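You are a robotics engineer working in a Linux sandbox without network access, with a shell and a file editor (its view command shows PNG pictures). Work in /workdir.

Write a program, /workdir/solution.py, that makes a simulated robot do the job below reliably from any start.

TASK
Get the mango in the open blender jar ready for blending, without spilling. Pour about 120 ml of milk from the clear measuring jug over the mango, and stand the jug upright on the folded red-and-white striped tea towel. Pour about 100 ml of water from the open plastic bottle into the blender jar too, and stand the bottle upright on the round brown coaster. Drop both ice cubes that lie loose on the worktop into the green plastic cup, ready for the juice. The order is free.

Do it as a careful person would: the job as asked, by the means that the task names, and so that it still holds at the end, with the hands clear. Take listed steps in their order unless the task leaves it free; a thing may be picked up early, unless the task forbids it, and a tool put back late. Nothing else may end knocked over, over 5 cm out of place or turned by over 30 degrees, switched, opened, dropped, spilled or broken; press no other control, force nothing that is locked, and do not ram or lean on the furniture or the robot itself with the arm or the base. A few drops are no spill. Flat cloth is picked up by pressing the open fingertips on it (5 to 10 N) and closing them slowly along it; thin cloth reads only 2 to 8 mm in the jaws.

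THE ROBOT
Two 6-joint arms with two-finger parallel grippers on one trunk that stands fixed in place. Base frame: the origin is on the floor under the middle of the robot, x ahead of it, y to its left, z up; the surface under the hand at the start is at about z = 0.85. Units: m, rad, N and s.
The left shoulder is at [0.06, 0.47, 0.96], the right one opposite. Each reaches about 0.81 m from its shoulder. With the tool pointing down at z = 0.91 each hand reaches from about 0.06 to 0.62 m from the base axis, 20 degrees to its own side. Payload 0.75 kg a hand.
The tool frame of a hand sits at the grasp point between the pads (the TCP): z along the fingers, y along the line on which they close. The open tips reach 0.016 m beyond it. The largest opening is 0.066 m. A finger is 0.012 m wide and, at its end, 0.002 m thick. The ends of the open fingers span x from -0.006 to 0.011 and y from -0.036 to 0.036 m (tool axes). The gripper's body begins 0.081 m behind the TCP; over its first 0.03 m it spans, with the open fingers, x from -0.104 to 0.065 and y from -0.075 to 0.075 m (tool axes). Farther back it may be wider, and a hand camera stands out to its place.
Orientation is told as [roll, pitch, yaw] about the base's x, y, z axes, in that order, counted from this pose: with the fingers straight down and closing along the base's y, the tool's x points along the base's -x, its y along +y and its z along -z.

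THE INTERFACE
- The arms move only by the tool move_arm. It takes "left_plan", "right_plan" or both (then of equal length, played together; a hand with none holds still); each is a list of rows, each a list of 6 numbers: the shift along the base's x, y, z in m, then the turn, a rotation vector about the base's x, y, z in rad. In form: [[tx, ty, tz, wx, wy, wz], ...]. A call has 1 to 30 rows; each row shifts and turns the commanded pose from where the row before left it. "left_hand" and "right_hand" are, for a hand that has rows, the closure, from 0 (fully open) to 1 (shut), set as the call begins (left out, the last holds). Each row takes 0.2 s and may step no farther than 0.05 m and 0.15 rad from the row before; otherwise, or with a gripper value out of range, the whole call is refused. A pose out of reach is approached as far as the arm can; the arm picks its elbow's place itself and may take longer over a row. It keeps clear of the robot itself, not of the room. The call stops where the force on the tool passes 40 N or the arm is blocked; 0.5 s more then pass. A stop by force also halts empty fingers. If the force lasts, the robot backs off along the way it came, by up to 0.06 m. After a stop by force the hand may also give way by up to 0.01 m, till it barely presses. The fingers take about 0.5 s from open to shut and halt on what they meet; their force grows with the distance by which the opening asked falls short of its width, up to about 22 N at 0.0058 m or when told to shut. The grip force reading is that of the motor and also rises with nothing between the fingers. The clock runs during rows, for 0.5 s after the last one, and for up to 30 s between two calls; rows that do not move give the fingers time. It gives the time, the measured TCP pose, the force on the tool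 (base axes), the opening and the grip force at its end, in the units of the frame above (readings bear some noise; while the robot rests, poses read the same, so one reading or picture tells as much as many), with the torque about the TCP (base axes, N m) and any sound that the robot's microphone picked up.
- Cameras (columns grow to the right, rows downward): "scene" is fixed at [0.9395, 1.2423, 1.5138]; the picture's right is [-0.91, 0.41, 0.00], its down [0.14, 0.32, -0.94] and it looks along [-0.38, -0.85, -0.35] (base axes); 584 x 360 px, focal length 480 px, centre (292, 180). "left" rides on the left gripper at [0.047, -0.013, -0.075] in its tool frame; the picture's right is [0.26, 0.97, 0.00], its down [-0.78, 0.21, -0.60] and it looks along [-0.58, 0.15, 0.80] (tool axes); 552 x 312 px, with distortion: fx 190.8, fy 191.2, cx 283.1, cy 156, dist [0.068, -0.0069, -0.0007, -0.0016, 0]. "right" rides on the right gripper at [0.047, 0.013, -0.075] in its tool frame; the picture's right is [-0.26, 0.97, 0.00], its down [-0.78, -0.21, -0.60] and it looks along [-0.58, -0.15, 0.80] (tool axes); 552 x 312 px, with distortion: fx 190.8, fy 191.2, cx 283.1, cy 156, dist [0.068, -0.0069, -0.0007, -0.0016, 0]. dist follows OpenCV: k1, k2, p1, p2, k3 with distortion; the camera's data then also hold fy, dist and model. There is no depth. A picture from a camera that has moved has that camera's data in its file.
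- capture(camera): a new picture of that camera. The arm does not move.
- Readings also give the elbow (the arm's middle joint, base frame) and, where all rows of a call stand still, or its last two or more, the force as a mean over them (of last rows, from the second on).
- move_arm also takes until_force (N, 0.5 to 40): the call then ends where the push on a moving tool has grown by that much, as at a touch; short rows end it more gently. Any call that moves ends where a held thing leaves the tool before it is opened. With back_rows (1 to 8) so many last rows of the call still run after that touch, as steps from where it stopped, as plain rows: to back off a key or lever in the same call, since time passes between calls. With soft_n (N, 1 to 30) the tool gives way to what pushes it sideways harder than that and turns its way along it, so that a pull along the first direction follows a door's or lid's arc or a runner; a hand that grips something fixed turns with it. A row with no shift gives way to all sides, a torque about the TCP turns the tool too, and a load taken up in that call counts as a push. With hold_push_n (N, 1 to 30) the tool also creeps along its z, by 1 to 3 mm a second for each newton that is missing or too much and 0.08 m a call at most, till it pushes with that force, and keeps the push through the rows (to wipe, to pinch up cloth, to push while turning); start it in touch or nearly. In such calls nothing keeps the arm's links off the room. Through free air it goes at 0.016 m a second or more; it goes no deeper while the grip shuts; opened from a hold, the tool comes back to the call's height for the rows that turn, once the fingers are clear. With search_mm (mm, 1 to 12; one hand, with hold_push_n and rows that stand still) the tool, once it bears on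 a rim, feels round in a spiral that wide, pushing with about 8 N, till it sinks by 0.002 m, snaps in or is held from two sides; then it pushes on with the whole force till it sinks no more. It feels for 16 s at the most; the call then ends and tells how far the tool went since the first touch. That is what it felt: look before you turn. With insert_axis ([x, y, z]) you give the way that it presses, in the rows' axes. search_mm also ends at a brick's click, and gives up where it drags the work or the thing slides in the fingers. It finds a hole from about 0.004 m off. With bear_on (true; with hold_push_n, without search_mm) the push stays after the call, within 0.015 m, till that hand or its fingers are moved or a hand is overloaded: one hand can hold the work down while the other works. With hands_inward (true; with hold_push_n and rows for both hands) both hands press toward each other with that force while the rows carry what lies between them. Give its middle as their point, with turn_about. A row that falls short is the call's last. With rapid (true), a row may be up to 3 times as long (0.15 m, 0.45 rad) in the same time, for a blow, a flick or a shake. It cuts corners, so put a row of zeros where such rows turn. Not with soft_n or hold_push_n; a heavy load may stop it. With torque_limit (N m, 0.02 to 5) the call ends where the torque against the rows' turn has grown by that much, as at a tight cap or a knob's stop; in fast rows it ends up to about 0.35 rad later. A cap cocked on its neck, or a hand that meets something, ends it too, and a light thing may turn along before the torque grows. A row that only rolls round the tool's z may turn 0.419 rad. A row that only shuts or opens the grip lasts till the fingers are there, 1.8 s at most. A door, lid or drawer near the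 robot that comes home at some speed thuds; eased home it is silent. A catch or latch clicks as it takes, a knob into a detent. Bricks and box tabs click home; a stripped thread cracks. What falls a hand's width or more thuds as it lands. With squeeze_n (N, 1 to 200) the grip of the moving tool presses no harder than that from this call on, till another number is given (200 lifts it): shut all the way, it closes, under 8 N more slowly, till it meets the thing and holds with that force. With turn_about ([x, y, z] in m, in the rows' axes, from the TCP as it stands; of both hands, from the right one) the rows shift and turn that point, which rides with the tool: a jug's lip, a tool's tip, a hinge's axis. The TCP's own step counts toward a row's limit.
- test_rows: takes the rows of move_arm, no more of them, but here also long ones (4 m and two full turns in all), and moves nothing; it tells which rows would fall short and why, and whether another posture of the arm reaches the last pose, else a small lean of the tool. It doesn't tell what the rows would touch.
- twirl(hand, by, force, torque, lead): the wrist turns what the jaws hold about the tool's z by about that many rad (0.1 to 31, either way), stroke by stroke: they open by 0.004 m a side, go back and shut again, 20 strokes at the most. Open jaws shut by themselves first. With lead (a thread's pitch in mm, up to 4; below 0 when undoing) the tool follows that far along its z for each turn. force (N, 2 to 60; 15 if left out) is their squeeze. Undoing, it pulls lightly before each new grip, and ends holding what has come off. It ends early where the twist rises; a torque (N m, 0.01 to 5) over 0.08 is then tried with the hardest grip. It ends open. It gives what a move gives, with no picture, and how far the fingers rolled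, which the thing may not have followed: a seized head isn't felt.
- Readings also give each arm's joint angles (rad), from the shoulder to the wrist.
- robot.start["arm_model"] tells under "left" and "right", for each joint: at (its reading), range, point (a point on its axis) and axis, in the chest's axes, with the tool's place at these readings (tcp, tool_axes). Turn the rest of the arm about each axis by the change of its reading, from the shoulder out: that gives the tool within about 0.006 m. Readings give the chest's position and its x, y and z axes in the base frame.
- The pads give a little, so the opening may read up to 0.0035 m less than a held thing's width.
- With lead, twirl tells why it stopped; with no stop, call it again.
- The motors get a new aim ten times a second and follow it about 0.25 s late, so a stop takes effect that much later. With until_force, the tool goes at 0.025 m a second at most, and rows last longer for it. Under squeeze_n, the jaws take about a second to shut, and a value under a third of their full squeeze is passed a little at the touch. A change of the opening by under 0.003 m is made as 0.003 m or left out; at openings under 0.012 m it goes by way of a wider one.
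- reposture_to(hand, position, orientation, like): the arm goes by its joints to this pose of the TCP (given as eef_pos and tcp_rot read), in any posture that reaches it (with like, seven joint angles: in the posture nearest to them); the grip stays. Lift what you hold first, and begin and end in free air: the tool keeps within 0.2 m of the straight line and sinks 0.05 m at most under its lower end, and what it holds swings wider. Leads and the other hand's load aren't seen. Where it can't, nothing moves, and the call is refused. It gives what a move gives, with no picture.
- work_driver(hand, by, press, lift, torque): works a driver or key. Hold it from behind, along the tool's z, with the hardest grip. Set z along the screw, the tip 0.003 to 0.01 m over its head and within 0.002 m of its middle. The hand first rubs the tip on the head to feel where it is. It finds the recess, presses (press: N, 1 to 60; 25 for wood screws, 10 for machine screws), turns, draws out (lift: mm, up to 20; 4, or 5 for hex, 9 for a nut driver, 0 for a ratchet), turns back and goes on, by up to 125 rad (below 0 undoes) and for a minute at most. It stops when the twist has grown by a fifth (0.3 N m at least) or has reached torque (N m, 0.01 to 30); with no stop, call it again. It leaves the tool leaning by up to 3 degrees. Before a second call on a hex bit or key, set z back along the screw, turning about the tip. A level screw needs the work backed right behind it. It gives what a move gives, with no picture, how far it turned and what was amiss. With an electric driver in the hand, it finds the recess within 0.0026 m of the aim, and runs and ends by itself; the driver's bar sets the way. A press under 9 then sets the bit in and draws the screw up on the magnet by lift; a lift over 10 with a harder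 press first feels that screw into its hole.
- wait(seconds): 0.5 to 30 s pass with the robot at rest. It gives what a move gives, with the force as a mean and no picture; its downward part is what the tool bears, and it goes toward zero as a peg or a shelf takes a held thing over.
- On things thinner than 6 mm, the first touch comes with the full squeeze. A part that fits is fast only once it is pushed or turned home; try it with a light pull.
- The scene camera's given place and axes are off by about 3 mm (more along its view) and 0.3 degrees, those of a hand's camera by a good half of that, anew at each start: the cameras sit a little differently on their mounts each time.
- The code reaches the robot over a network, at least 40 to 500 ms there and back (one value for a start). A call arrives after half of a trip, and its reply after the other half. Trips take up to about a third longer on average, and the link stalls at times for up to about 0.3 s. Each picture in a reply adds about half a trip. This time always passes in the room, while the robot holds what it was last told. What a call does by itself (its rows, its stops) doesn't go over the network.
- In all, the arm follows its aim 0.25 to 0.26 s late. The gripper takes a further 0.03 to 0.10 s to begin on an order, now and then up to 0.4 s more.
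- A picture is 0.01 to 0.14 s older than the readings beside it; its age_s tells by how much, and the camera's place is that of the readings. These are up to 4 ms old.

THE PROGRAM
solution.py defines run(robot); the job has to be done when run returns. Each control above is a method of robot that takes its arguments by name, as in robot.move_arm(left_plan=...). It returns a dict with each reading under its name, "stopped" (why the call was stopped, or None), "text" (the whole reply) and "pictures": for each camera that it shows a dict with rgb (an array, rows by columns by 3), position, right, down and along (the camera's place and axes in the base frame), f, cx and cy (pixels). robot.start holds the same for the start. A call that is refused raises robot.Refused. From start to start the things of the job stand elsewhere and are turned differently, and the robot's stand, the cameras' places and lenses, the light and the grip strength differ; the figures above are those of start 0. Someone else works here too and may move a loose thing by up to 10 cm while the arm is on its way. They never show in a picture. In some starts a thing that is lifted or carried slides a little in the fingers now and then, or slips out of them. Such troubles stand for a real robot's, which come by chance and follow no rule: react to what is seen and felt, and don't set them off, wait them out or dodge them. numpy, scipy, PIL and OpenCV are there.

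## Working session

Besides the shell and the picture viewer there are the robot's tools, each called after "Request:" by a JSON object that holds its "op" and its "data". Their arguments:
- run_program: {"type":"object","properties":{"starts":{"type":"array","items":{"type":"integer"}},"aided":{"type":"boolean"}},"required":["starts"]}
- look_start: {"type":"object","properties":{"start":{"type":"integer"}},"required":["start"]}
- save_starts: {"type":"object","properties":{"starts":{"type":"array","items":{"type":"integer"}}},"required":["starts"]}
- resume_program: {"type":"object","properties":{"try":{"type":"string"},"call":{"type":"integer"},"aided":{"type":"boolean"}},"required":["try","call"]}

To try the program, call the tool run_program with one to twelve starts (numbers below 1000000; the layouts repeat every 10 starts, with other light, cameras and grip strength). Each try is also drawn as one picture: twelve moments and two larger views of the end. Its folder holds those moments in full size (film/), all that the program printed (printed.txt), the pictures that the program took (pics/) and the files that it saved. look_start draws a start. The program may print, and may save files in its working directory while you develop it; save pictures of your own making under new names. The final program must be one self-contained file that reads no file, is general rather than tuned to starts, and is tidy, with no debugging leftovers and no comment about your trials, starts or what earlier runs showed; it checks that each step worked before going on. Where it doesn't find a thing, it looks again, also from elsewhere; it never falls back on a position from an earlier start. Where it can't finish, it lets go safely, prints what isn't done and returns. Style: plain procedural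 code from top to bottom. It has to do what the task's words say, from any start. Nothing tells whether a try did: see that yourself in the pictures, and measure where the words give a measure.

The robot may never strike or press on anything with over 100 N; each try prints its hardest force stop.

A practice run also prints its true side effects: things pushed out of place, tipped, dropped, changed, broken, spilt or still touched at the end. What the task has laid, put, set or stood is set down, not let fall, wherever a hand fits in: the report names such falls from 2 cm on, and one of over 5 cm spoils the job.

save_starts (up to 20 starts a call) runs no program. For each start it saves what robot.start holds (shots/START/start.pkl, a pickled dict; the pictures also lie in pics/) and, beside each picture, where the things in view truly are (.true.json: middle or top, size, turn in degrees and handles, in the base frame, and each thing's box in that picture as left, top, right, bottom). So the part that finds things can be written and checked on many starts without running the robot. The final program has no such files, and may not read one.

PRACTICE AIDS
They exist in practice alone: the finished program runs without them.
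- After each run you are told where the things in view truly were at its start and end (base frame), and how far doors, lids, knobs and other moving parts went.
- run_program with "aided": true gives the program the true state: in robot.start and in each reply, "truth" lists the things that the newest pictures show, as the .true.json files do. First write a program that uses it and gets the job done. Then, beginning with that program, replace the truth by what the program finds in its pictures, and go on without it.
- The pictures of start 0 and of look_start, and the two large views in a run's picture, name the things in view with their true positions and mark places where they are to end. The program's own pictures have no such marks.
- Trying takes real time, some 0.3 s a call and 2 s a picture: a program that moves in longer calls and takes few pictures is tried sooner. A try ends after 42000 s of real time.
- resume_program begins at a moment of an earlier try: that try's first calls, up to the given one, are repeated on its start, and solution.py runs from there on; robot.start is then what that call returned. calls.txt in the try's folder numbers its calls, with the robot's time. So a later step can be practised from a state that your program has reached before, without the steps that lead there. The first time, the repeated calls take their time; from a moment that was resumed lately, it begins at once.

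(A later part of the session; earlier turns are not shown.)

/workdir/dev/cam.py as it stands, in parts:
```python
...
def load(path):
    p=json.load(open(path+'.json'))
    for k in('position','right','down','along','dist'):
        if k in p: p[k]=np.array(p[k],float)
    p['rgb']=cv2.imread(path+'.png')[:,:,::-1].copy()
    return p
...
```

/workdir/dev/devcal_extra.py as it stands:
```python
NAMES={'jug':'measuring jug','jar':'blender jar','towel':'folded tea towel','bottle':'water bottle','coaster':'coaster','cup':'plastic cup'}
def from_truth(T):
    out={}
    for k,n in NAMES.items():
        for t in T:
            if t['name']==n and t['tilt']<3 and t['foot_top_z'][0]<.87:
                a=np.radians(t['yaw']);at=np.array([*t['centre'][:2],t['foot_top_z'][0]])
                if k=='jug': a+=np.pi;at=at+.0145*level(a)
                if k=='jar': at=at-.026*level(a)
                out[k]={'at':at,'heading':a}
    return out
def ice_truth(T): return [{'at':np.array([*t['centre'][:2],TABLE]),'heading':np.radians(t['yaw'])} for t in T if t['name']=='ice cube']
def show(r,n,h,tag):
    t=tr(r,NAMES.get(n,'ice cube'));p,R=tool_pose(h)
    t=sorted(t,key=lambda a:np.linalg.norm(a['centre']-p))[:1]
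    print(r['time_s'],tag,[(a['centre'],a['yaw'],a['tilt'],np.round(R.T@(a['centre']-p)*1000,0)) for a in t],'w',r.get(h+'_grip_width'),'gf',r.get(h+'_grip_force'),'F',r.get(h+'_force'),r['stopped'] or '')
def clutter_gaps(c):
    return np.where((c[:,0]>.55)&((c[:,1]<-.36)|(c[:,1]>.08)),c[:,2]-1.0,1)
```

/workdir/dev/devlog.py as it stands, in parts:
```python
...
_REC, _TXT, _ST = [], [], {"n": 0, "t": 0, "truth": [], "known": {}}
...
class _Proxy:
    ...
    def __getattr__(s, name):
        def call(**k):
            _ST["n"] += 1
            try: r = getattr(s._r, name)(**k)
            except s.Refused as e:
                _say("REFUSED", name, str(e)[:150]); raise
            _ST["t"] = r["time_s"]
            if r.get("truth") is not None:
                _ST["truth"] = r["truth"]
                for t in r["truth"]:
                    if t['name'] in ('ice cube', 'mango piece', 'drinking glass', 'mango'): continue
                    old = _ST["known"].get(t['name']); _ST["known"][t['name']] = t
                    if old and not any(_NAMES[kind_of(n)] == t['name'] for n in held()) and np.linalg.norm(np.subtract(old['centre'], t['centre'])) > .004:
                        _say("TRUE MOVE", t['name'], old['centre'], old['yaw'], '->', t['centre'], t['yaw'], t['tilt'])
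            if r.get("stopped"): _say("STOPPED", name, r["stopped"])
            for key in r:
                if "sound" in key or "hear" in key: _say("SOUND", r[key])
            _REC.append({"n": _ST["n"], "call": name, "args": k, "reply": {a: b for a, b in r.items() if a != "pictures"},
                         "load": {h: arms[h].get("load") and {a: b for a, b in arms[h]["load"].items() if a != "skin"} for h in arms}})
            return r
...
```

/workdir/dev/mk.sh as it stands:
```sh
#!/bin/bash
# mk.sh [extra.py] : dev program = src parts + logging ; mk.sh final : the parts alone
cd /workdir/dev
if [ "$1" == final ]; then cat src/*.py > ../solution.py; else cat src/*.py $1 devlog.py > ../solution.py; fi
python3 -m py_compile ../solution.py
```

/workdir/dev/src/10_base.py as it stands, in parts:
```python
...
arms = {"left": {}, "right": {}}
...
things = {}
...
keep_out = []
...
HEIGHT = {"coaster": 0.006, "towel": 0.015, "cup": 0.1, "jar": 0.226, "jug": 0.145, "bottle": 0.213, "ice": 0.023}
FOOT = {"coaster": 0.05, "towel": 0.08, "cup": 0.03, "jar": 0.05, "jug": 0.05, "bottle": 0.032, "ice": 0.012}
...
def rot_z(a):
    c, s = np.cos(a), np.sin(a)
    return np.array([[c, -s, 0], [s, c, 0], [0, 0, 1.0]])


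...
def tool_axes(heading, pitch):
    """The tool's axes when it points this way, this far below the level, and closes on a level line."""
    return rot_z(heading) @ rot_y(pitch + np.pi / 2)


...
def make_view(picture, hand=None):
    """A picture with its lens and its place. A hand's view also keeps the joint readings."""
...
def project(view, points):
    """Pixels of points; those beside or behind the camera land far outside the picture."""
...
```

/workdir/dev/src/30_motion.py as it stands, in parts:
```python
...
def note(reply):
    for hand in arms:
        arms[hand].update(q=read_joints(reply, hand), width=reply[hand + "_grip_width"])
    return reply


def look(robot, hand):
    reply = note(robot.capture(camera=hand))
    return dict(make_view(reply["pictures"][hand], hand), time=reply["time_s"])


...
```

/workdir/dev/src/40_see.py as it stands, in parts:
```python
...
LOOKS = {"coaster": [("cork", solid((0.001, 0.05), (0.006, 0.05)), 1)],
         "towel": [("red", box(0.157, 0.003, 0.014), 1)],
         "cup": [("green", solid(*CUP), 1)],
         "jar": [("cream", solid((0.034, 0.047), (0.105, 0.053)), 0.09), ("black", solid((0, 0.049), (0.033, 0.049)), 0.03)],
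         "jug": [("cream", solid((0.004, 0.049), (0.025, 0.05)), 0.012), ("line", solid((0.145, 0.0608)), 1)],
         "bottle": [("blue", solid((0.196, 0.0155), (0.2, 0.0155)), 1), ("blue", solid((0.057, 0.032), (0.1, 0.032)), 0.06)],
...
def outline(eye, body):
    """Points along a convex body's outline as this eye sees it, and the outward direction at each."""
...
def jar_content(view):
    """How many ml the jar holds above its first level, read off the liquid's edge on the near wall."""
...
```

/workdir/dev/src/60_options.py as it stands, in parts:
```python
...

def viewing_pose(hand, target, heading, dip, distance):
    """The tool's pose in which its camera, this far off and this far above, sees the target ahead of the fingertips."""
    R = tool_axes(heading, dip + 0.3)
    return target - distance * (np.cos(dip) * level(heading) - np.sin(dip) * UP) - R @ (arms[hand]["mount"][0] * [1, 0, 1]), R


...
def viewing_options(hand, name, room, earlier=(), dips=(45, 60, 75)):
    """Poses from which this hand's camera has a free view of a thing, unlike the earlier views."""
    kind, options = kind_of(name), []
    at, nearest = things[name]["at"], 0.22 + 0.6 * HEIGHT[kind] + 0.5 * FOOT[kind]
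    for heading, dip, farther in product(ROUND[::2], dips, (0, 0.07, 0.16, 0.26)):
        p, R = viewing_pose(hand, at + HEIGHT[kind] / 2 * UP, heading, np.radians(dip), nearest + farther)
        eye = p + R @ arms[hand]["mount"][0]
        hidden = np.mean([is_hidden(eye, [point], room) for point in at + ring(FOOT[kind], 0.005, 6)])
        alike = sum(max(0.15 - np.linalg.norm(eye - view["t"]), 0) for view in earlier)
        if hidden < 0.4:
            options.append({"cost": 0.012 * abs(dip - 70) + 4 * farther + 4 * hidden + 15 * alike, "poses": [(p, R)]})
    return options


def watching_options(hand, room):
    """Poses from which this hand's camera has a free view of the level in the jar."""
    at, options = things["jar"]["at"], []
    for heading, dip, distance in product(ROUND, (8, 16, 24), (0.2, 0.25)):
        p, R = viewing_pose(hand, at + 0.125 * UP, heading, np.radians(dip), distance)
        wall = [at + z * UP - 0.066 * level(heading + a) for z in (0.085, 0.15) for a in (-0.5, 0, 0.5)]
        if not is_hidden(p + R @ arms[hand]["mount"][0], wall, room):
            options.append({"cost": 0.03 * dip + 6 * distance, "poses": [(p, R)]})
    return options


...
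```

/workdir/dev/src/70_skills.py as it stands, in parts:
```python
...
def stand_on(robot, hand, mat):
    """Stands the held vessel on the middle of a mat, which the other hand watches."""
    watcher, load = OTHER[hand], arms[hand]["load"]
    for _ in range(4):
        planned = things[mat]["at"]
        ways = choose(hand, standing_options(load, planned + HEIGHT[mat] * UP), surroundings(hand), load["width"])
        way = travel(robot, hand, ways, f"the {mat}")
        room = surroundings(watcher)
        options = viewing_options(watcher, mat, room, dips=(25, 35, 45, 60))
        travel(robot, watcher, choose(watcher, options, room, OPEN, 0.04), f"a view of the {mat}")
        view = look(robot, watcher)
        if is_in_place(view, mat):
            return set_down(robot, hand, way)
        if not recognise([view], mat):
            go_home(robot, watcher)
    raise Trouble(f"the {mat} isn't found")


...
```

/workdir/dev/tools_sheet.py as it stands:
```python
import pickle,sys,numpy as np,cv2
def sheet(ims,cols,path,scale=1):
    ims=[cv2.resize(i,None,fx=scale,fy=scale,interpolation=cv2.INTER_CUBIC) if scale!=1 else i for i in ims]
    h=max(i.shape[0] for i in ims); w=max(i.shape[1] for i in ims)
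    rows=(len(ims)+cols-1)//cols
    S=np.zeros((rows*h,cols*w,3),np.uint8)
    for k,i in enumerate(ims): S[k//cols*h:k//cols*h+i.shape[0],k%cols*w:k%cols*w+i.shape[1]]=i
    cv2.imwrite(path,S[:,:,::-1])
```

```bash
cd /workdir/dev; python3 - <<'E'
s=open('src/30_motion.py').read()
s=s.replace('''width=reply[hand + "_grip_width"])''','''width=reply[hand + "_grip_width"], time=reply["time_s"])''')
s=s.replace('''    reply = note(robot.capture(camera=hand))
    return dict(make_view(reply["pictures"][hand], hand), time=reply["time_s"])
''','''    return make_view(robot.capture(camera=hand)["pictures"][hand], hand)
''')
open('src/30_motion.py','w').write(s)
s=open('src/70_skills.py').read()
s=s.replace('''                view = look(robot, watcher)
                amount = jar_content(view) - zero
                rate = max(amount - job["poured"], 0) / (view["time"] - then)
                job["poured"], then = amount, view["time"]
''','''                amount = jar_content(look(robot, watcher)) - zero
                rate = max(amount - job["poured"], 0) / (arms[hand]["time"] - then)
                job["poured"], then = amount, arms[hand]["time"]
''')
open('src/70_skills.py','w').write(s)
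s=open('devlog.py').read()
s=s.replace('_ST["t"] = r["time_s"]','_ST["t"] = r.get("time_s", _ST["t"])')
open('devlog.py','w').write(s)
E
./mk.sh
```

```text
(no output)
```

Request:
{"op": "run_program", "data": {"starts": [7,2], "aided": true}}

```text
start 7: the program ran to its end; ended at 240 s after 130 calls; force stops 0; side effects: measuring jug is still touched; water bottle is still touched; picture: runs/017_start7/film.png
truly, at the start (base frame, m): measuring jug middle [0.352, -0.216, 0.922], turned 130.0 degrees; blender jar middle [0.53, 0.026, 0.966], turned -90.0 degrees; folded tea towel middle [0.661, -0.212, 0.858], turned 98.0 degrees; water bottle middle [0.338, 0.222, 0.956], turned -136.0 degrees; coaster middle [0.413, 0.404, 0.853], turned 92.0 degrees; ice cube middle [0.359, 0.084, 0.861], turned 13.0 degrees; plastic cup middle [0.392, -0.016, 0.9], turned -178.0 degrees; tea strainer middle [0.4, -0.45, 0.874], turned -90.0 degrees; spoon middle [0.34, 0.75, 0.859], turned -90.0 degrees; drinking glass middle [0.59, -0.42, 0.912], turned -50.0 degrees; drinking glass middle [0.6, -0.55, 0.912], turned -30.0 degrees
truly, at the end (base frame, m): measuring jug middle [0.35, -0.213, 0.96], turned 130.0 degrees; blender jar middle [0.53, 0.026, 0.966], turned -90.0 degrees; folded tea towel middle [0.661, -0.212, 0.858], turned 98.0 degrees; water bottle middle [0.487, 0.149, 1.163], turned -167.0 degrees; coaster middle [0.413, 0.404, 0.853], turned 92.0 degrees; ice cube middle [0.359, 0.084, 0.861], turned 13.0 degrees; plastic cup middle [0.392, -0.016, 0.9], turned -178.0 degrees; mango piece middle [0.535, 0.07, 0.989], turned -16.0 degrees; mango piece middle [0.53, 0.098, 0.957], turned 173.0 degrees; mango piece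 middle [0.546, 0.092, 0.96], turned 132.0 degrees; mango piece middle [0.506, 0.065, 0.952], turned -101.0 degrees; mango piece middle [0.516, 0.034, 0.975], turned -21.0 degrees; blender speed dial middle [0.645, 0.15, 0.936], turned to 0.0 degrees (shut 0.0, open 120.0); drive coupling middle [0.74, 0.15, 0.993], turned to -0.0 degrees (shut 0.0, open 360.0); pulse button middle [0.653, 0.17, 0.902], slid to -0.0 (shut 0.0, open 0.003); blender base middle [0.74, 0.15, 0.931], turned -90.0 degrees
truly, parts that move: blender speed dial turns from 0 (shut) to 120 (open) degrees: 0 at the start, 0 to 0 on the way, 0 at the end; drive coupling turns from 0 (shut) to 360 (open) degrees: -0 at the start, -0 to -0 on the way, -0 at the end; pulse button slides from 0 (shut) to 3 (open) mm: -0 at the start, -0 to -0 on the way, -0 at the end
the jar isn't found
the jar isn't found
the jar isn't found
{'vessel': 'bottle', 'hand': 'left', 'amount': 100, 'mat': 'coaster', 'poured': 0.0, 'emptied': False, 'stood': False}
the left arm finds no safe way to its rest
the left arm finds no safe way to its rest
the left arm finds no safe way to its rest
{'vessel': 'jug', 'hand': 'right', 'amount': 120, 'mat': 'towel', 'poured': 0.0, 'emptied': False, 'stood': False}
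the right arm finds no safe way to its rest
the right arm finds no safe way to its rest
ile "solution.py", line 1342, in run
    try: _run(_Proxy(robot))
         ~~~~^^^^^^^^^^^^^^^
  File "solution.py", line 1269, in run
    go_home(robot, hand)
    ~~~~~~~^^^^^^^^^^^^^
  File "solution.py", line 1007, in go_home
    travel(robot, hand, [{"path": [goal]}], "its rest")
    ~~~~~~^^^^^^^^^^^^^^^^^^^^^^^^^^^^^^^^^^^^^^^^^^^^^
  File "solution.py", line 1315, in g
    try: r = f(*a, **k)
             ~^^^^^^^^^
  File "solution.py", line 556, in travel
    raise Trouble(f"the {hand} arm finds no safe way to {purpose}")
<run_path>.Trouble: the left arm finds no safe way to its rest

start 2: the program ran to its end; ended at 215 s after 139 calls; force stops 0; side effects: measuring jug is still touched; water bottle is still touched; picture: runs/017_start2/film.png
truly, at the start (base frame, m): measuring jug middle [0.317, -0.246, 0.922], turned 158.0 degrees; blender jar middle [0.48, -0.024, 0.966], turned -90.0 degrees; folded tea towel middle [0.563, -0.227, 0.858], turned 100.0 degrees; water bottle middle [0.422, 0.174, 0.956], turned 18.0 degrees; coaster middle [0.334, 0.359, 0.853], turned -72.0 degrees; plastic cup middle [0.352, -0.067, 0.9], turned 172.0 degrees; tea strainer middle [0.35, -0.5, 0.874], turned -90.0 degrees; drinking glass middle [0.54, -0.47, 0.912], turned -50.0 degrees; spoon middle [0.29, 0.7, 0.859], turned -90.0 degrees; drinking glass middle [0.55, -0.6, 0.912], turned -30.0 degrees; mango middle [0.618, 0.348, 0.883], turned -28.0 degrees
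truly, at the end (base frame, m): measuring jug middle [0.318, -0.243, 0.957], turned 158.0 degrees; blender jar middle [0.48, -0.024, 0.966], turned -90.0 degrees; folded tea towel middle [0.563, -0.227, 0.858], turned 100.0 degrees; water bottle middle [0.452, 0.104, 1.159], turned -2.0 degrees; coaster middle [0.334, 0.359, 0.853], turned -72.0 degrees; ice cube middle [0.241, 0.09, 0.861], turned -111.0 degrees; plastic cup middle [0.352, -0.067, 0.9], turned 172.0 degrees; ice cube middle [0.276, 0.18, 0.861], turned -127.0 degrees; mango piece middle [0.485, 0.02, 0.989], turned -16.0 degrees; mango piece middle [0.496, 0.042, 0.96], turned 132.0 degrees; mango piece middle [0.48, 0.048, 0.957], turned 173.0 degrees; mango piece middle [0.456, 0.015, 0.952], turned -101.0 degrees; mango piece middle [0.527, -0.01, 0.976], turned 80.0 degrees; mango piece middle [0.503, -0.005, 0.959], turned -100.0 degrees; blender speed dial middle [0.595, 0.1, 0.936], turned to 0.0 degrees (shut 0.0, open 120.0); drive coupling middle [0.69, 0.1, 0.993], turned to -0.0 degrees (shut 0.0, open 360.0)
truly, parts that move: blender speed dial turns from 0 (shut) to 120 (open) degrees: 0 at the start, 0 to 0 on the way, 0 at the end; drive coupling turns from 0 (shut) to 360 (open) degrees: -0 at the start, -0 to -0 on the way, -0 at the end; pulse button slides from 0 (shut) to 3 (open) mm: -0 at the start, -0 to -0 on the way, -0 at the end
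the jar isn't found
the jar isn't found
the jar isn't found
{'vessel': 'bottle', 'hand': 'left', 'amount': 100, 'mat': 'coaster', 'poured': 0.0, 'emptied': False, 'stood': False}
the left arm finds no safe way to its rest
the left arm finds no safe way to its rest
the left arm finds no safe way to its rest
{'vessel': 'jug', 'hand': 'right', 'amount': 120, 'mat': 'towel', 'poured': 0.0, 'emptied': False, 'stood': False}
the right arm finds no safe way to its rest
the right arm finds no safe way to its rest
ile "solution.py", line 1342, in run
    try: _run(_Proxy(robot))
         ~~~~^^^^^^^^^^^^^^^
  File "solution.py", line 1269, in run
    go_home(robot, hand)
    ~~~~~~~^^^^^^^^^^^^^
  File "solution.py", line 1007, in go_home
    travel(robot, hand, [{"path": [goal]}], "its rest")
    ~~~~~~^^^^^^^^^^^^^^^^^^^^^^^^^^^^^^^^^^^^^^^^^^^^^
  File "solution.py", line 1315, in g
    try: r = f(*a, **k)
             ~^^^^^^^^^
  File "solution.py", line 556, in travel
    raise Trouble(f"the {hand} arm finds no safe way to {purpose}")
<run_path>.Trouble: the left arm finds no safe way to its rest
```

```bash
cd /workdir; for s in 7 2; do grep -v TROUBLE runs/017_start$s/log.txt | cut -c1-220 | (head -34; echo ...; tail -42 | head -12); done
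```

```text
 34   69.1 calibrated cpu 2.7 333 points [ 0.5 -0.1  0.5 -2.   0.5 -1.4] [-0.2  0.4 -0.2  1.6  0.3 -0.5]
 34   69.1 spout 311 clear 1.02
 34   69.1 surveyed cpu 7.8 
      jar [0.521 0.054] 0.44 [err -9 2] 
      cup [ 0.389 -0.014] 0.60 [err -3 2] 
      coaster [0.408 0.407] 0.84 [err -5 3] 
      towel [ 0.654 -0.21 ] 0.48 [err -7 2 1deg] 
      bottle [0.334 0.224] 0.51 [err -4 2] 
      jug [ 0.358 -0.225] 0.45 [err -3 2 1deg] 
      ice cube 1 [ 0.312 -0.013] 0.55 [err -3 2 1deg] 
      ice cube 2 [0.355 0.086] 0.50 [err -4 2 -1deg]
 35   78.8 left -> a view of the bottle cost 0.21 gap 0.165 [ 0.8 -0.4  1.5 -0.   1.8  0.1] cpu 0.0
 36   78.8 recognise bottle 1 True [err -4 2] of 0.50[err -4 2]
 37   82.0 left -> the bottle cost 0.43 gap 0.062 [ 1.2  0.3  1.4 -0.6  1.8  2.1] cpu 0.0
 38   82.0 in place? bottle True 0.65[err -2 4]
 39   83.6 grip left 0.066 -> 0.066 0.1
 43   94.0 grip left 0 -> 0.0541 31.9
 47  101.0 left -> the jar cost 0.71 gap 0.019 [ 1.   0.4  1.2 -1.2  1.4  1.3] cpu 0.1
 50  106.6 right -> a view of the jar cost 2.30 gap 0.023 [ 1.1  0.3  1.6 -1.4  0.5  1.7] cpu 0.1
 51  106.6 in place? jar False 0.17[err -9 -2]
 53  111.3 right -> a view of the jar cost 1.26 gap 0.062 [ 1.   0.3  0.8 -0.1  1.6  0.2] cpu 0.0
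 54  111.3 recognise jar 1 True [err -8 -2] of 0.66[err -8 -2] 0.08[err 81 96]
 55  113.9 right -> its rest cost 0.00 gap 0.000 [-0.  -0.3  1.6  0.   1.9 -0. ] cpu 0.0
 56  115.5 left -> the jar cost 0.53 gap 0.019 [ 1.   0.4  1.2 -1.2  1.4  1.3] cpu 0.0
 58  119.9 right -> a view of the jar cost 2.30 gap 0.023 [ 1.1  0.3  1.7 -1.4  0.5  1.7] cpu 0.1
 59  119.9 in place? jar False 0.17[err -9 -3]
 61  124.7 right -> a view of the jar cost 1.22 gap 0.063 [ 0.9  0.3  0.8 -0.1  1.6  0.2] cpu 0.0
 62  124.7 recognise jar 1 True [err -8 -2] of 0.68[err -8 -2] 0.04[err 40 129]
 63  127.4 right -> its rest cost 0.00 gap 0.000 [-0.  -0.3  1.6  0.   1.9 -0. ] cpu 0.0
 64  128.9 left -> the jar cost 0.53 gap 0.019 [ 1.   0.4  1.2 -1.2  1.4  1.3] cpu 0.0
 66  133.3 right -> a view of the jar cost 2.30 gap 0.023 [ 1.1  0.3  1.7 -1.4  0.5  1.7] cpu 0.1
 67  133.3 in place? jar False 0.16[err -8 -2]
 69  138.1 right -> a view of the jar cost 1.22 gap 0.063 [ 0.9  0.3  0.8 -0.1  1.6  0.2] cpu 0.0
 70  138.1 recognise jar 1 True [err -7 -3] of 0.68[err -7 -3] 0.03[err 44 136]
...
 34   59.2 calibrated cpu 2.6 404 points [ 0.6 -0.  -0.3 -0.1 -1.2 -0.3] [ 0.3  0.3 -0.4 -2.8  1.3 -0.8]
 34   59.2 spout 336 clear 0.85
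 34   59.2 surveyed cpu 7.7 
      jar [ 0.481 -0.004] 0.57 [err 1 -6] 
      cup [ 0.354 -0.071] 0.54 [err 2 -4] 
      coaster [0.339 0.356] 0.94 [err 5 -3] 
      towel [ 0.564 -0.234] 0.44 [err 1 -7 2deg] 
      bottle [0.426 0.169] 0.39 [err 4 -5] 
      jug [ 0.331 -0.256] 0.47 [err 1 -4 -2deg] 
      ice cube 1 [0.28  0.177] 0.53 [err 4 -3 1deg] 
      ice cube 2 [0.245 0.087] 0.05 [err 4 -3 -7deg]
 35   68.2 left -> a view of the bottle cost 0.24 gap 0.166 [ 0.7 -0.   1.1  0.   1.8 -0. ] cpu 0.0
 36   68.2 recognise bottle 1 True [err 4 -5] of 0.23[err 103 -75] 0.25[err 4 -5]
 37   70.7 left -> the bottle cost 0.42 gap 0.032 [ 1.2  0.3  1.4 -0.7  1.6  1.7] cpu 0.0
 38   70.7 in place? bottle True 0.66[err 9 -0]
 39   71.7 grip left 0.066 -> 0.066 0.0
 44   82.2 grip left 0 -> 0.0531 33.1
 48   88.6 left -> the jar cost 0.65 gap 0.019 [ 1.   0.4  1.2 -1.2  1.3  1.3] cpu 0.1
 51   93.5 right -> a view of the jar cost 2.08 gap 0.032 [ 1.1  0.1  1.9 -1.6  0.5  1.9] cpu 0.1
 52   93.5 in place? jar False 0.14[err -4 -13]
 54   97.4 right -> a view of the jar cost 0.72 gap 0.095 [ 0.9  0.   1.2 -0.1  1.5  0.2] cpu 0.0
 55   97.4 recognise jar 1 True [err 0 -9] of 0.67[err 0 -9] 0.08[err 170 -109] 0.08[err 80 87]
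 56   99.5 right -> its rest cost 0.00 gap 0.000 [ 0.  -0.3  1.6 -0.   1.9 -0. ] cpu 0.0
 57  100.8 left -> the jar cost 0.53 gap 0.019 [ 1.   0.4  1.2 -1.2  1.3  1.3] cpu 0.0
 60  106.0 right -> a view of the jar cost 2.07 gap 0.033 [ 1.1  0.1  2.  -1.6  0.5  1.9] cpu 0.1
 61  106.0 in place? jar False 0.14[err 18 -8]
 63  109.9 right -> a view of the jar cost 0.72 gap 0.096 [ 0.9  0.   1.2 -0.1  1.5  0.2] cpu 0.0
 64  109.9 recognise jar 1 True [err 1 -8] of 0.68[err 1 -8] 0.03[err 60 136] 0.08[err 148 -112]
 65  112.0 right -> its rest cost 0.00 gap 0.000 [ 0.  -0.3  1.6 -0.   1.9 -0. ] cpu 0.0
 66  113.3 left -> the jar cost 0.53 gap 0.019 [ 1.   0.4  1.2 -1.2  1.3  1.3] cpu 0.0
 69  118.6 right -> a view of the jar cost 2.07 gap 0.033 [ 1.1  0.1  2.  -1.6  0.5  1.9] cpu 0.1
 70  118.6 in place? jar False 0.16[err -2 -12]
 72  122.4 right -> a view of the jar cost 0.72 gap 0.095 [ 0.9  0.   1.2 -0.1  1.5  0.2] cpu 0.0
 73  122.4 recognise jar 1 True [err 1 -8] of 0.67[err 1 -8] 0.11[err 158 -108] 0.03[err 59 133]
...
```

```bash
cd /workdir; export OMP_NUM_THREADS=1 OPENBLAS_NUM_THREADS=1
cat >> dev/lib.py <<'E'
def load_run(path):
    D=pickle.load(open(path+'/log.pkl','rb'));arms.update(D['arms']);keep_out[:]=D['keep_out']
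    V={r['n']:r for r in D['rec'] if 'view' in r}
    return D,V
def draw(view,kind=None,at=None,heading=0,zoom=2):
    im=cv2.resize(view['rgb'],None,fx=zoom,fy=zoom,interpolation=cv2.INTER_CUBIC)
    if kind:
        for c,body,top in LOOKS[kind]:
            P,_=outline(view['t'],at+body@rot_z(heading).T)
            for p,u in zip(P,project(view,P)):
                cv2.circle(im,tuple(int(x) for x in (u+.5)*zoom),1,(255,0,255) if p[2]<at[2]+top else (0,255,255),-1)
    return im
def save(ims,path,cols=2):
    h,w=ims[0].shape[:2];ims=[cv2.resize(i,(w,h)) for i in ims]+[np.zeros_like(ims[0])]*(-len(ims)%cols)
    cv2.imwrite(path,np.vstack([np.hstack(ims[k:k+cols]) for k in range(0,len(ims),cols)])[...,::-1])
E
cat > /tmp/v1.py <<'E'
exec(open('/workdir/dev/lib.py').read())
ims=[]
for s,ns in ((7,(51,38)),(2,(52,36))):
    D,V=load_run(f'/workdir/runs/017_start{s}')
    for n,k in zip(ns,('jar','bottle')): ims.append(draw(V[n]['view'],k,V[n]['things'][k]['at'],zoom=1.5))
save(ims,'/tmp/o.png')
E
python3 /tmp/v1.py
```

```text
(no output)
```

View /tmp/o.png

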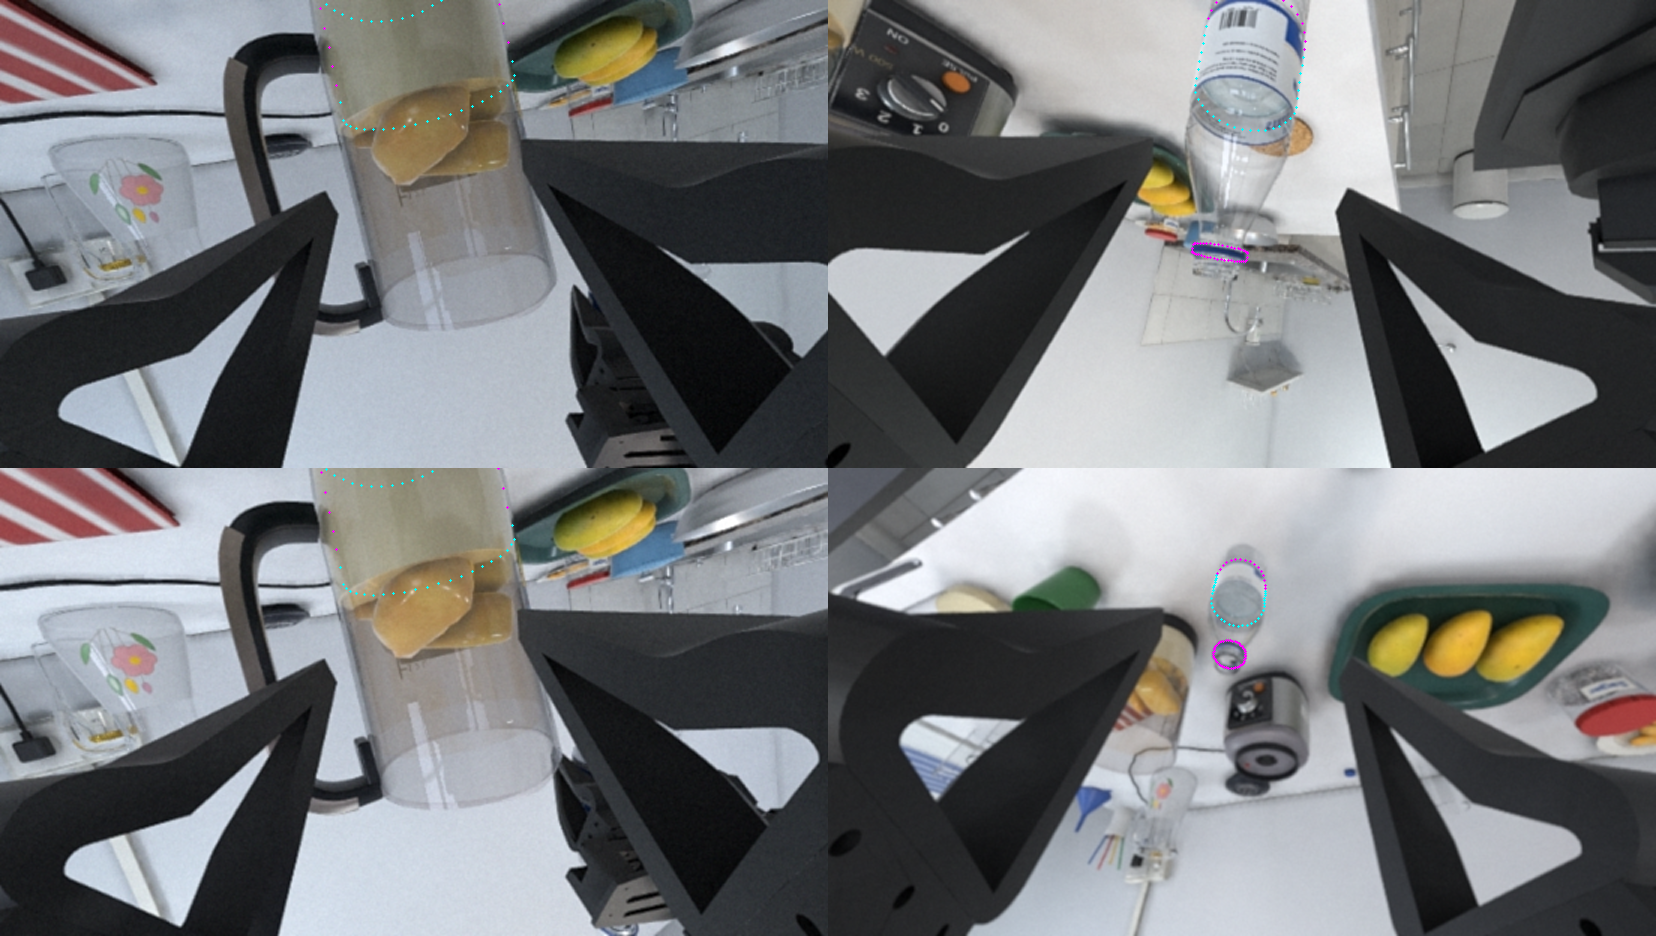

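```bash
cd /workdir/dev; export OMP_NUM_THREADS=1 OPENBLAS_NUM_THREADS=1; python3 - <<'E'
s=open('src/60_options.py').read()
s=s.replace('''def viewing_pose(hand, target, heading, dip, distance):
    """The tool's pose in which its camera, this far off and this far above, sees the target ahead of the fingertips."""
    R = tool_axes(heading, dip + 0.3)
''','''def viewing_pose(hand, target, heading, dip, distance, above=0.3):
    """The tool's pose in which its camera looks down on the target, and sees it by this angle above the tool's axis."""
    R = tool_axes(heading, dip + above)
''')
s=s.replace("heading, np.radians(dip), distance)\n        wall","heading, np.radians(dip), distance, 0.55)\n        wall")
s=s.replace('''    at, nearest = things[name]["at"], 0.22 + 0.6 * HEIGHT[kind] + 0.5 * FOOT[kind]
''','''    at, nearest = things[name]["at"], 0.22 + 0.4 * HEIGHT[kind] + 0.5 * FOOT[kind]
    best_dip = 45 if kind in ("bottle", "jar") else 70
''').replace("0.012 * abs(dip - 70)","0.012 * abs(dip - best_dip)")
open('src/60_options.py','w').write(s)
E
python3 fake.py 0 10; ./mk.sh
```

```text
0 jug [-0.17 -0.26] handle 98 hops 45 pics 88 t 4 
1 jug [-0.2  -0.31] handle 84 hops 45 pics 56 t 4 
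2 jug [-0.15 -0.25] handle 158 hops 48 pics 56 t 4 
3 jug [-0.17 -0.22] handle -31 hops 55 pics 56 t 4 
4 jug [-0.17 -0.25] handle 97 hops 47 pics 56 t 4 
5 jug [-0.14 -0.26] handle -40 hops 45 pics 56 t 4 
6 jug [-0.15 -0.21] handle 173 hops 42 pics 56 t 4 
7 jug [-0.17 -0.28] handle 130 hops 53 pics 56 t 4 
8 jug [-0.18 -0.3 ] handle -9 hops 50 pics 56 t 4 
9 jug [-0.14 -0.29] handle 124 hops 55 pics 56 t 4 
0 of 10 had trouble
```

Request:
{"op": "run_program", "data": {"starts": [7,2], "aided": true}}

```text
start 7: the program ran to its end; ended at 476 s after 281 calls; force stops 0; side effects: none; picture: runs/018_start7/film.png
truly, at the start (base frame, m): measuring jug middle [0.352, -0.216, 0.922], turned 130.0 degrees; blender jar middle [0.53, 0.026, 0.966], turned -90.0 degrees; folded tea towel middle [0.661, -0.212, 0.858], turned 98.0 degrees; water bottle middle [0.338, 0.222, 0.956], turned -136.0 degrees; coaster middle [0.413, 0.404, 0.853], turned 92.0 degrees; ice cube middle [0.359, 0.084, 0.861], turned 13.0 degrees; plastic cup middle [0.392, -0.016, 0.9], turned -178.0 degrees; tea strainer middle [0.4, -0.45, 0.874], turned -90.0 degrees; spoon middle [0.34, 0.75, 0.859], turned -90.0 degrees; drinking glass middle [0.59, -0.42, 0.912], turned -50.0 degrees; drinking glass middle [0.6, -0.55, 0.912], turned -30.0 degrees
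truly, at the end (base frame, m): measuring jug middle [0.649, -0.197, 0.939], turned 147.0 degrees; blender jar middle [0.53, 0.026, 0.966], turned -90.0 degrees; folded tea towel middle [0.664, -0.212, 0.858], turned 98.0 degrees; water bottle middle [0.412, 0.401, 0.962], turned -83.0 degrees; coaster middle [0.413, 0.404, 0.853], turned 92.0 degrees; plastic cup middle [0.391, -0.016, 0.9], turned -178.0 degrees; tea strainer middle [0.4, -0.45, 0.874], turned -90.0 degrees; drinking glass middle [0.59, -0.42, 0.912], turned -50.0 degrees; drinking glass middle [0.6, -0.55, 0.912], turned -30.0 degrees
truly, parts that move: blender speed dial turns from 0 (shut) to 120 (open) degrees: 0 at the start, 0 to 0 on the way, 0 at the end; drive coupling turns from 0 (shut) to 360 (open) degrees: -0 at the start, -0 to -0 on the way, -0 at the end; pulse button slides from 0 (shut) to 3 (open) mm: -0 at the start, -0 to -0 on the way, -0 at the end; top counter drawer slides from 0 (shut) to 475 (open) mm: 0 at the start, 0 to 0 on the way, 0 at the end; left counter cupboard door turns from 0 (shut) to 108 (open) degrees: 0 at the start, 0 to 0 on the way, 0 at the end
{'vessel': 'bottle', 'hand': 'left', 'amount': 100, 'mat': 'coaster', 'poured': np.float64(96.87777781205573), 'emptied': np.False_, 'stood': True}
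{'vessel': 'jug', 'hand': 'right', 'amount': 120, 'mat': 'towel', 'poured': np.float64(122.79482193670212), 'emptied': np.False_, 'stood': True}

start 2: the program ran to its end; ended at 70 s after 36 calls; force stops 0; side effects: none; picture: runs/018_start2/film.png
truly, at the start (base frame, m): measuring jug middle [0.317, -0.246, 0.922], turned 158.0 degrees; blender jar middle [0.48, -0.024, 0.966], turned -90.0 degrees; folded tea towel middle [0.563, -0.227, 0.858], turned 100.0 degrees; water bottle middle [0.422, 0.174, 0.956], turned 18.0 degrees; coaster middle [0.334, 0.359, 0.853], turned -72.0 degrees; plastic cup middle [0.352, -0.067, 0.9], turned 172.0 degrees; tea strainer middle [0.35, -0.5, 0.874], turned -90.0 degrees; drinking glass middle [0.54, -0.47, 0.912], turned -50.0 degrees; spoon middle [0.29, 0.7, 0.859], turned -90.0 degrees; drinking glass middle [0.55, -0.6, 0.912], turned -30.0 degrees; mango middle [0.618, 0.348, 0.883], turned -28.0 degrees
truly, at the end (base frame, m): measuring jug middle [0.317, -0.246, 0.922], turned 158.0 degrees; blender jar middle [0.48, -0.024, 0.966], turned -90.0 degrees; folded tea towel middle [0.563, -0.227, 0.858], turned 100.0 degrees; water bottle middle [0.422, 0.174, 0.956], turned 18.0 degrees; coaster middle [0.334, 0.359, 0.853], turned -72.0 degrees; plastic cup middle [0.352, -0.067, 0.9], turned 172.0 degrees; tea strainer middle [0.35, -0.5, 0.874], turned -90.0 degrees; drinking glass middle [0.54, -0.47, 0.912], turned -50.0 degrees; spoon middle [0.29, 0.7, 0.859], turned -90.0 degrees; drinking glass middle [0.55, -0.6, 0.912], turned -30.0 degrees; mango middle [0.618, 0.348, 0.883], turned -28.0 degrees
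truly, parts that move: blender speed dial turns from 0 (shut) to 120 (open) degrees: 0 at the start, 0 to 0 on the way, 0 at the end; drive coupling turns from 0 (shut) to 360 (open) degrees: -0 at the start, -0 to -0 on the way, -0 at the end; pulse button slides from 0 (shut) to 3 (open) mm: -0 at the start, -0 to -0 on the way, -0 at the end
^^^^^^^^^^^^^^^^^^
  File "solution.py", line 967, in sweep
    move(robot, hand, (([x, y, z] + shift) * [1, mirror, 1], from_rpy([mirror * roll, pitch, mirror * yaw])), 0.045, 0.14, rest=2)
    ~~~~^^^^^^^^^^^^^^^^^^^^^^^^^^^^^^^^^^^^^^^^^^^^^^^^^^^^^^^^^^^^^^^^^^^^^^^^^^^^^^^^^^^^^^^^^^^^^^^^^^^^^^^^^^^^^^^^^^^^^^^^^^
  File "solution.py", line 575, in move
    return follow(robot, hand, line(tool_pose(hand), pose, step, swing), **options)
  File "solution.py", line 563, in follow
    raise Trouble(f"the {hand} arm can't reach that far")
<run_path>.Trouble: the left arm can't reach that far
```

```bash
cd /workdir; head -12 runs/018_start2/log.txt | cut -c1-200; echo; cut -c1-170 runs/018_start7/log.txt
```

```text
 34   59.2 calibrated cpu 2.9 393 points [ 0.6 -0.1 -0.2 -0.1 -1.3 -0.3] [ 0.3  0.4 -0.5 -2.9  1.3 -0.9]
 34   59.2 spout 337 clear 0.72
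 36   69.4 TROUBLE in survey the left arm can't reach that far
 36   69.4 Traceback (most recent call last):
  File "solution.py", line 1343, in run
    try: _run(_Proxy(robot))
         ~~~~^^^^^^^^^^^^^^^
  File "solution.py", line 1255, in run
    survey(robot)
    ~~~~~~^^^^^^^
  File "solution.py", line 1316, in g
    try: r = f(*a, **k)

 34   69.1 calibrated cpu 2.7 327 points [ 0.5  0.   0.5 -1.8  0.4 -1.4] [-0.2  0.1  0.1  1.6  0.2 -0.4]
 34   69.1 spout 311 clear 1.05
 34   69.1 surveyed cpu 8.1 
      jar [0.521 0.052] 0.49 [err -9 0] 
      cup [ 0.388 -0.016] 0.59 [err -4 0] 
      coaster [0.409 0.406] 0.86 [err -4 2] 
      towel [ 0.654 -0.21 ] 0.48 [err -7 2 1deg] 
      bottle [0.334 0.223] 0.53 [err -4 1] 
      jug [ 0.357 -0.226] 0.47 [err -4 1 1deg] 
      ice cube 1 [ 0.311 -0.014] 0.56 [err -4 1 1deg] 
      ice cube 2 [0.354 0.085] 0.49 [err -5 1 -1deg]
 35   79.0 left -> a view of the bottle cost 0.19 gap 0.143 [ 0.8 -0.7  2.  -0.   1.4  0.1] cpu 0.0
 36   79.0 recognise bottle 1 True [err -3 1] of 0.67[err -3 1]
 37   81.9 left -> the bottle cost 0.40 gap 0.062 [ 1.4 -0.2  2.  -0.8  1.4  1.7] cpu 0.0
 38   81.9 in place? bottle True 0.73[err -3 1]
 39   83.5 grip left 0.066 -> 0.066 0.1
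 43   94.0 grip left 0 -> 0.0547 32.6
 47  101.3 left -> the jar cost 0.74 gap 0.019 [ 0.9  0.3  1.3 -1.2  1.1  1.3] cpu 0.1
 50  106.1 right -> a view of the jar cost 2.01 gap 0.027 [ 1.   0.4  1.5 -0.8  0.6  1. ] cpu 0.0
 51  106.1 in place? jar False 0.21[err 17 21]
 52  108.8 right -> a view of the jar cost 0.86 gap 0.072 [ 0.9  0.4  0.8 -0.1  1.5  0.2] cpu 0.0
 53  108.8 recognise jar 1 True [err -7 -3] of 0.72[err -7 -3] 0.08[err 78 97]
 54  111.5 right -> its rest cost 0.00 gap 0.000 [-0.  -0.3  1.6  0.   1.9 -0. ] cpu 0.0
 55  113.1 left -> the jar cost 0.52 gap 0.019 [ 0.9  0.3  1.3 -1.2  1.1  1.3] cpu 0.0
 58  117.9 right -> a view of the jar cost 2.01 gap 0.027 [ 1.   0.4  1.5 -0.8  0.6  1. ] cpu 0.0
 59  117.9 in place? jar True 0.26[err -8 -3]
 60  117.9 content 20.6 [('11.2', [11])]
 62  125.8 content 20.6 [('68.6', [68])]
 64  128.6 content 21.2 [('70.4', [70])]
 66  131.4 content 21.1 [('71.7', [72])]
 68  134.2 content 21.5 [('74.0', [74])]
 70  137.0 content 21.2 [('75.8', [76])]
 72  139.8 content 21.6 [('78.0', [78])]
 74  142.7 content 21.3 [('79.8', [80])]
 76  145.4 content 21.3 [('81.4', [81])]
 78  148.2 content 21.1 [('83.7', [84])]
 80  151.0 content 21.4 [('85.5', [85])]
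 82  153.8 content 45.0 [('87.9', [88])]
 84  156.4 content 76.1 [('89.5', [89])]
 86  158.9 content 98.2 [('89.7', [89])]
 88  161.2 content 109.5 [('90.1', [90])]
 90  163.7 content 116.3 [('89.4', [89])]
 92  167.6 content 117.7 [('81.1', [81])]
 95  176.1 content 117.4 [('11.6', [11])]
 98  181.5 right -> its rest cost 0.00 gap 0.000 [-0.  -0.3  1.6  0.   1.9 -0. ] cpu 0.0
100  184.7 left -> the coaster cost 0.32 gap 0.036 [ 0.7  0.1  2.1 -1.2  1.5  2.2] cpu 0.1
103  189.6 right -> a view of the coaster cost 1.60 gap 0.061 [ 1.3  0.6  1.  -0.3  0.7  0.4] cpu 0.0
104  189.6 in place? coaster True 0.86[err -4 -2]
122  214.5 touch True -0.1 mm above plan [('1.0', [0])]
123  216.4 grip left 0.066 -> 0.066 0.1
126  225.9 grip left 0.066 -> 0.066 0.1
129  230.8 right -> its rest cost 0.00 gap 0.000 [-0.  -0.3  1.6  0.   1.9 -0. ] cpu 0.0
130  232.6 left -> a view of the bottle cost 0.22 gap 0.143 [ 0.9 -0.3  1.6 -0.5  1.8  1.5] cpu 0.0
131  232.6 recognise bottle 1 True [err -3 3] of 0.48[err -3 3] 0.20[err 163 138]
132  235.4 left -> its rest cost 0.00 gap 0.000 [ 0.  -0.3  1.6 -0.   1.9 -0. ] cpu 0.0
133  237.2 right -> a view of the jug cost 0.17 gap 0.126 [ 0.7  0.   1.3 -0.   1.9 -0. ] cpu 0.0
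134  237.2 spout 311 clear 1.17
134  237.2 recognise jug 1 True [err -2 1 1deg] of 0.79[err -2 1]
136  241.4 right -> the jug cost 0.96 gap 0.080 [ 1.1 -0.5  2.3 -0.4  0.6  0.7] cpu 0.0
137  241.4 in place? jug True 0.33[err -10 -3]
138  243.3 grip right 0.038 -> 0.038 0.1
145  256.7 grip right 0 -> 0.0095 32.9
148  260.5 REFUSED reposture_to it found no way there; nothing moved
151  266.1 right -> the jar cost 1.67 gap 0.017 [ 1.1  0.3  1.3 -2.3 -0.5  2.4] cpu 0.1
153  269.6 left -> a view of the jar cost 2.08 gap 0.025 [ 0.4  0.4  1.5  1.   0.9 -1.5] cpu 0.0
154  269.6 in place? jar True 0.71[err -5 5]
155  269.6 content 126.8 [('10.9', [13])]
157  275.3 content 129.7 [('45.4', [48])]
159  278.9 content 130.2 [('49.5', [52])]
161  282.2 content 129.3 [('52.6', [55])]
163  285.7 content 129.5 [('56.7', [59])]
165  289.1 content 128.4 [('60.1', [62])]
167  292.5 content 128.3 [('63.2', [65])]
169  296.0 content 133.4 [('66.9', [69])]
171  299.4 content 172.0 [('70.5', [72])]
173  302.2 content 201.4 [('72.2', [74])]
175  304.6 content 214.8 [('72.6', [74])]
177  307.2 content 227.2 [('73.3', [75])]
179  309.6 content 231.8 [('73.8', [76])]
181  312.0 content 236.2 [('74.3', [76])]
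183  314.4 content 241.8 [('74.9', [77])]
185  316.8 content 242.5 [('74.9', [77])]
187  319.2 content 245.0 [('75.3', [77])]
189  323.2 content 249.7 [('67.3', [69])]
191  329.6 content 249.6 [('9.9', [12])]
193  333.8 left -> its rest cost 0.00 gap 0.000 [ 0.  -0.3  1.6 -0.   1.9 -0. ] cpu 0.0
196  338.7 right -> the towel cost 0.31 gap 0.038 [ 0.3  0.4  1.6 -1.8 -0.6  1.5] cpu 0.1
199  343.6 left -> a view of the towel cost 2.19 gap 0.109 [ 1.4  0.5  1.  -0.8  1.2  1.2] cpu 0.0
200  343.6 in place? towel True 0.60[err -13 0 1deg]
221  371.5 touch True -0.2 mm above plan [('3.3', [2])]
222  374.2 grip right 0.038 -> 0.0383 0.1
224  379.1 grip right 0.066 -> 0.066 0.1
227  384.0 left -> its rest cost 0.00 gap 0.000 [ 0.  -0.3  1.6 -0.   1.9 -0. ] cpu 0.0
230  390.6 right -> a view of the jug cost 0.73 gap 0.111 [ 0.4  0.2  1.2 -0.   1.2  0.1] cpu 0.1
231  390.6 spout 25 clear 0.22
231  390.6 recognise jug 1 False [err -6 2 58deg] of 0.58[err -6 2]
232  392.7 right -> a view of the jug cost 1.01 gap 0.219 [ 0.5 -0.1  1.2 -0.1  1.6  0.1] cpu 0.0
233  392.7 spout 329 clear 0.06
233  392.7 recognise jug 2 False [err -6 2 2deg] of 0.60[err -6 2]
234  395.1 right -> a view of the jug cost 1.34 gap 0.111 [ 0.1  0.5  0.7  0.4  1.6 -0.8] cpu 0.0
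235  395.1 spout 328 clear 0.77
235  395.1 recognise jug 3 True [err -5 2 1deg] of 0.61[err -5 2]
236  397.7 right -> its rest cost 0.00 gap 0.000 [-0.  -0.3  1.6  0.   1.9 -0. ] cpu 0.0
237  400.4 right -> a view of the ice cube 1 cost 0.32 gap 0.066 [ 1.1  0.2  1.5 -0.   1.2  0. ] cpu 0.0
238  400.4 recognise ice cube 1 1 True [err -4 -1 -2deg] of 0.95[err -4 -1 -2deg] 0.97[err -5 -2 1deg] 0.00[err 79 -43 -13deg]
239  403.6 right -> the ice cube 1 cost 0.69 gap 0.031 [ 1.4  0.5  1.5 -0.7  1.2  1.7] cpu 0.0
240  403.6 in place? ice cube 1 True 0.41[err -6 2 1deg]
241  405.4 grip right 0.046 -> 0.046 0.1
245  414.3 grip right 0 -> 0.0224 9.7
249  420.9 right -> the cup cost 0.48 gap 0.032 [ 1.1  0.4  1.2 -0.3  1.2  0.8] cpu 0.0
250  420.9 in place? cup True 0.39[err -4 1]
254  429.1 grip right 0.034 -> 0.0344 0.1
256  433.2 grip right 0.066 -> 0.066 0.1
258  436.4 right -> a view of the ice cube 2 cost 0.41 gap 0.041 [ 1.2  0.4  1.4 -0.3  1.   0.6] cpu 0.0
259  436.4 recognise ice cube 2 1 True [err -6 -2 -1deg] of 0.85[err -6 -2 -1deg] -0.00[err -75 -65 -42deg] 0.05[err -22 -123 37deg]
260  438.9 right -> the ice cube 2 cost 0.97 gap 0.024 [ 1.4  0.7  1.3 -0.9  1.   1.6] cpu 0.0
261  438.9 in place? ice cube 2 True 0.72[err -11 -2 -10deg]
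262  441.6 grip right 0.046 -> 0.046 0.1
268  453.0 grip right 0 -> 0.0224 9.1
272  459.6 right -> the cup cost 0.51 gap 0.030 [ 1.1  0.4  1.2 -0.3  1.2  0.8] cpu 0.0
273  459.6 in place? cup True 0.26[err -7 0]
278  468.9 grip right 0.034 -> 0.0344 0.2
280  473.1 grip right 0.066 -> 0.066 0.0
281  475.4 right -> its rest cost 0.00 gap 0.000 [-0.  -0.3  1.6  0.   1.9 -0. ] cpu 0.0
281  475.4 end cpu 15
```

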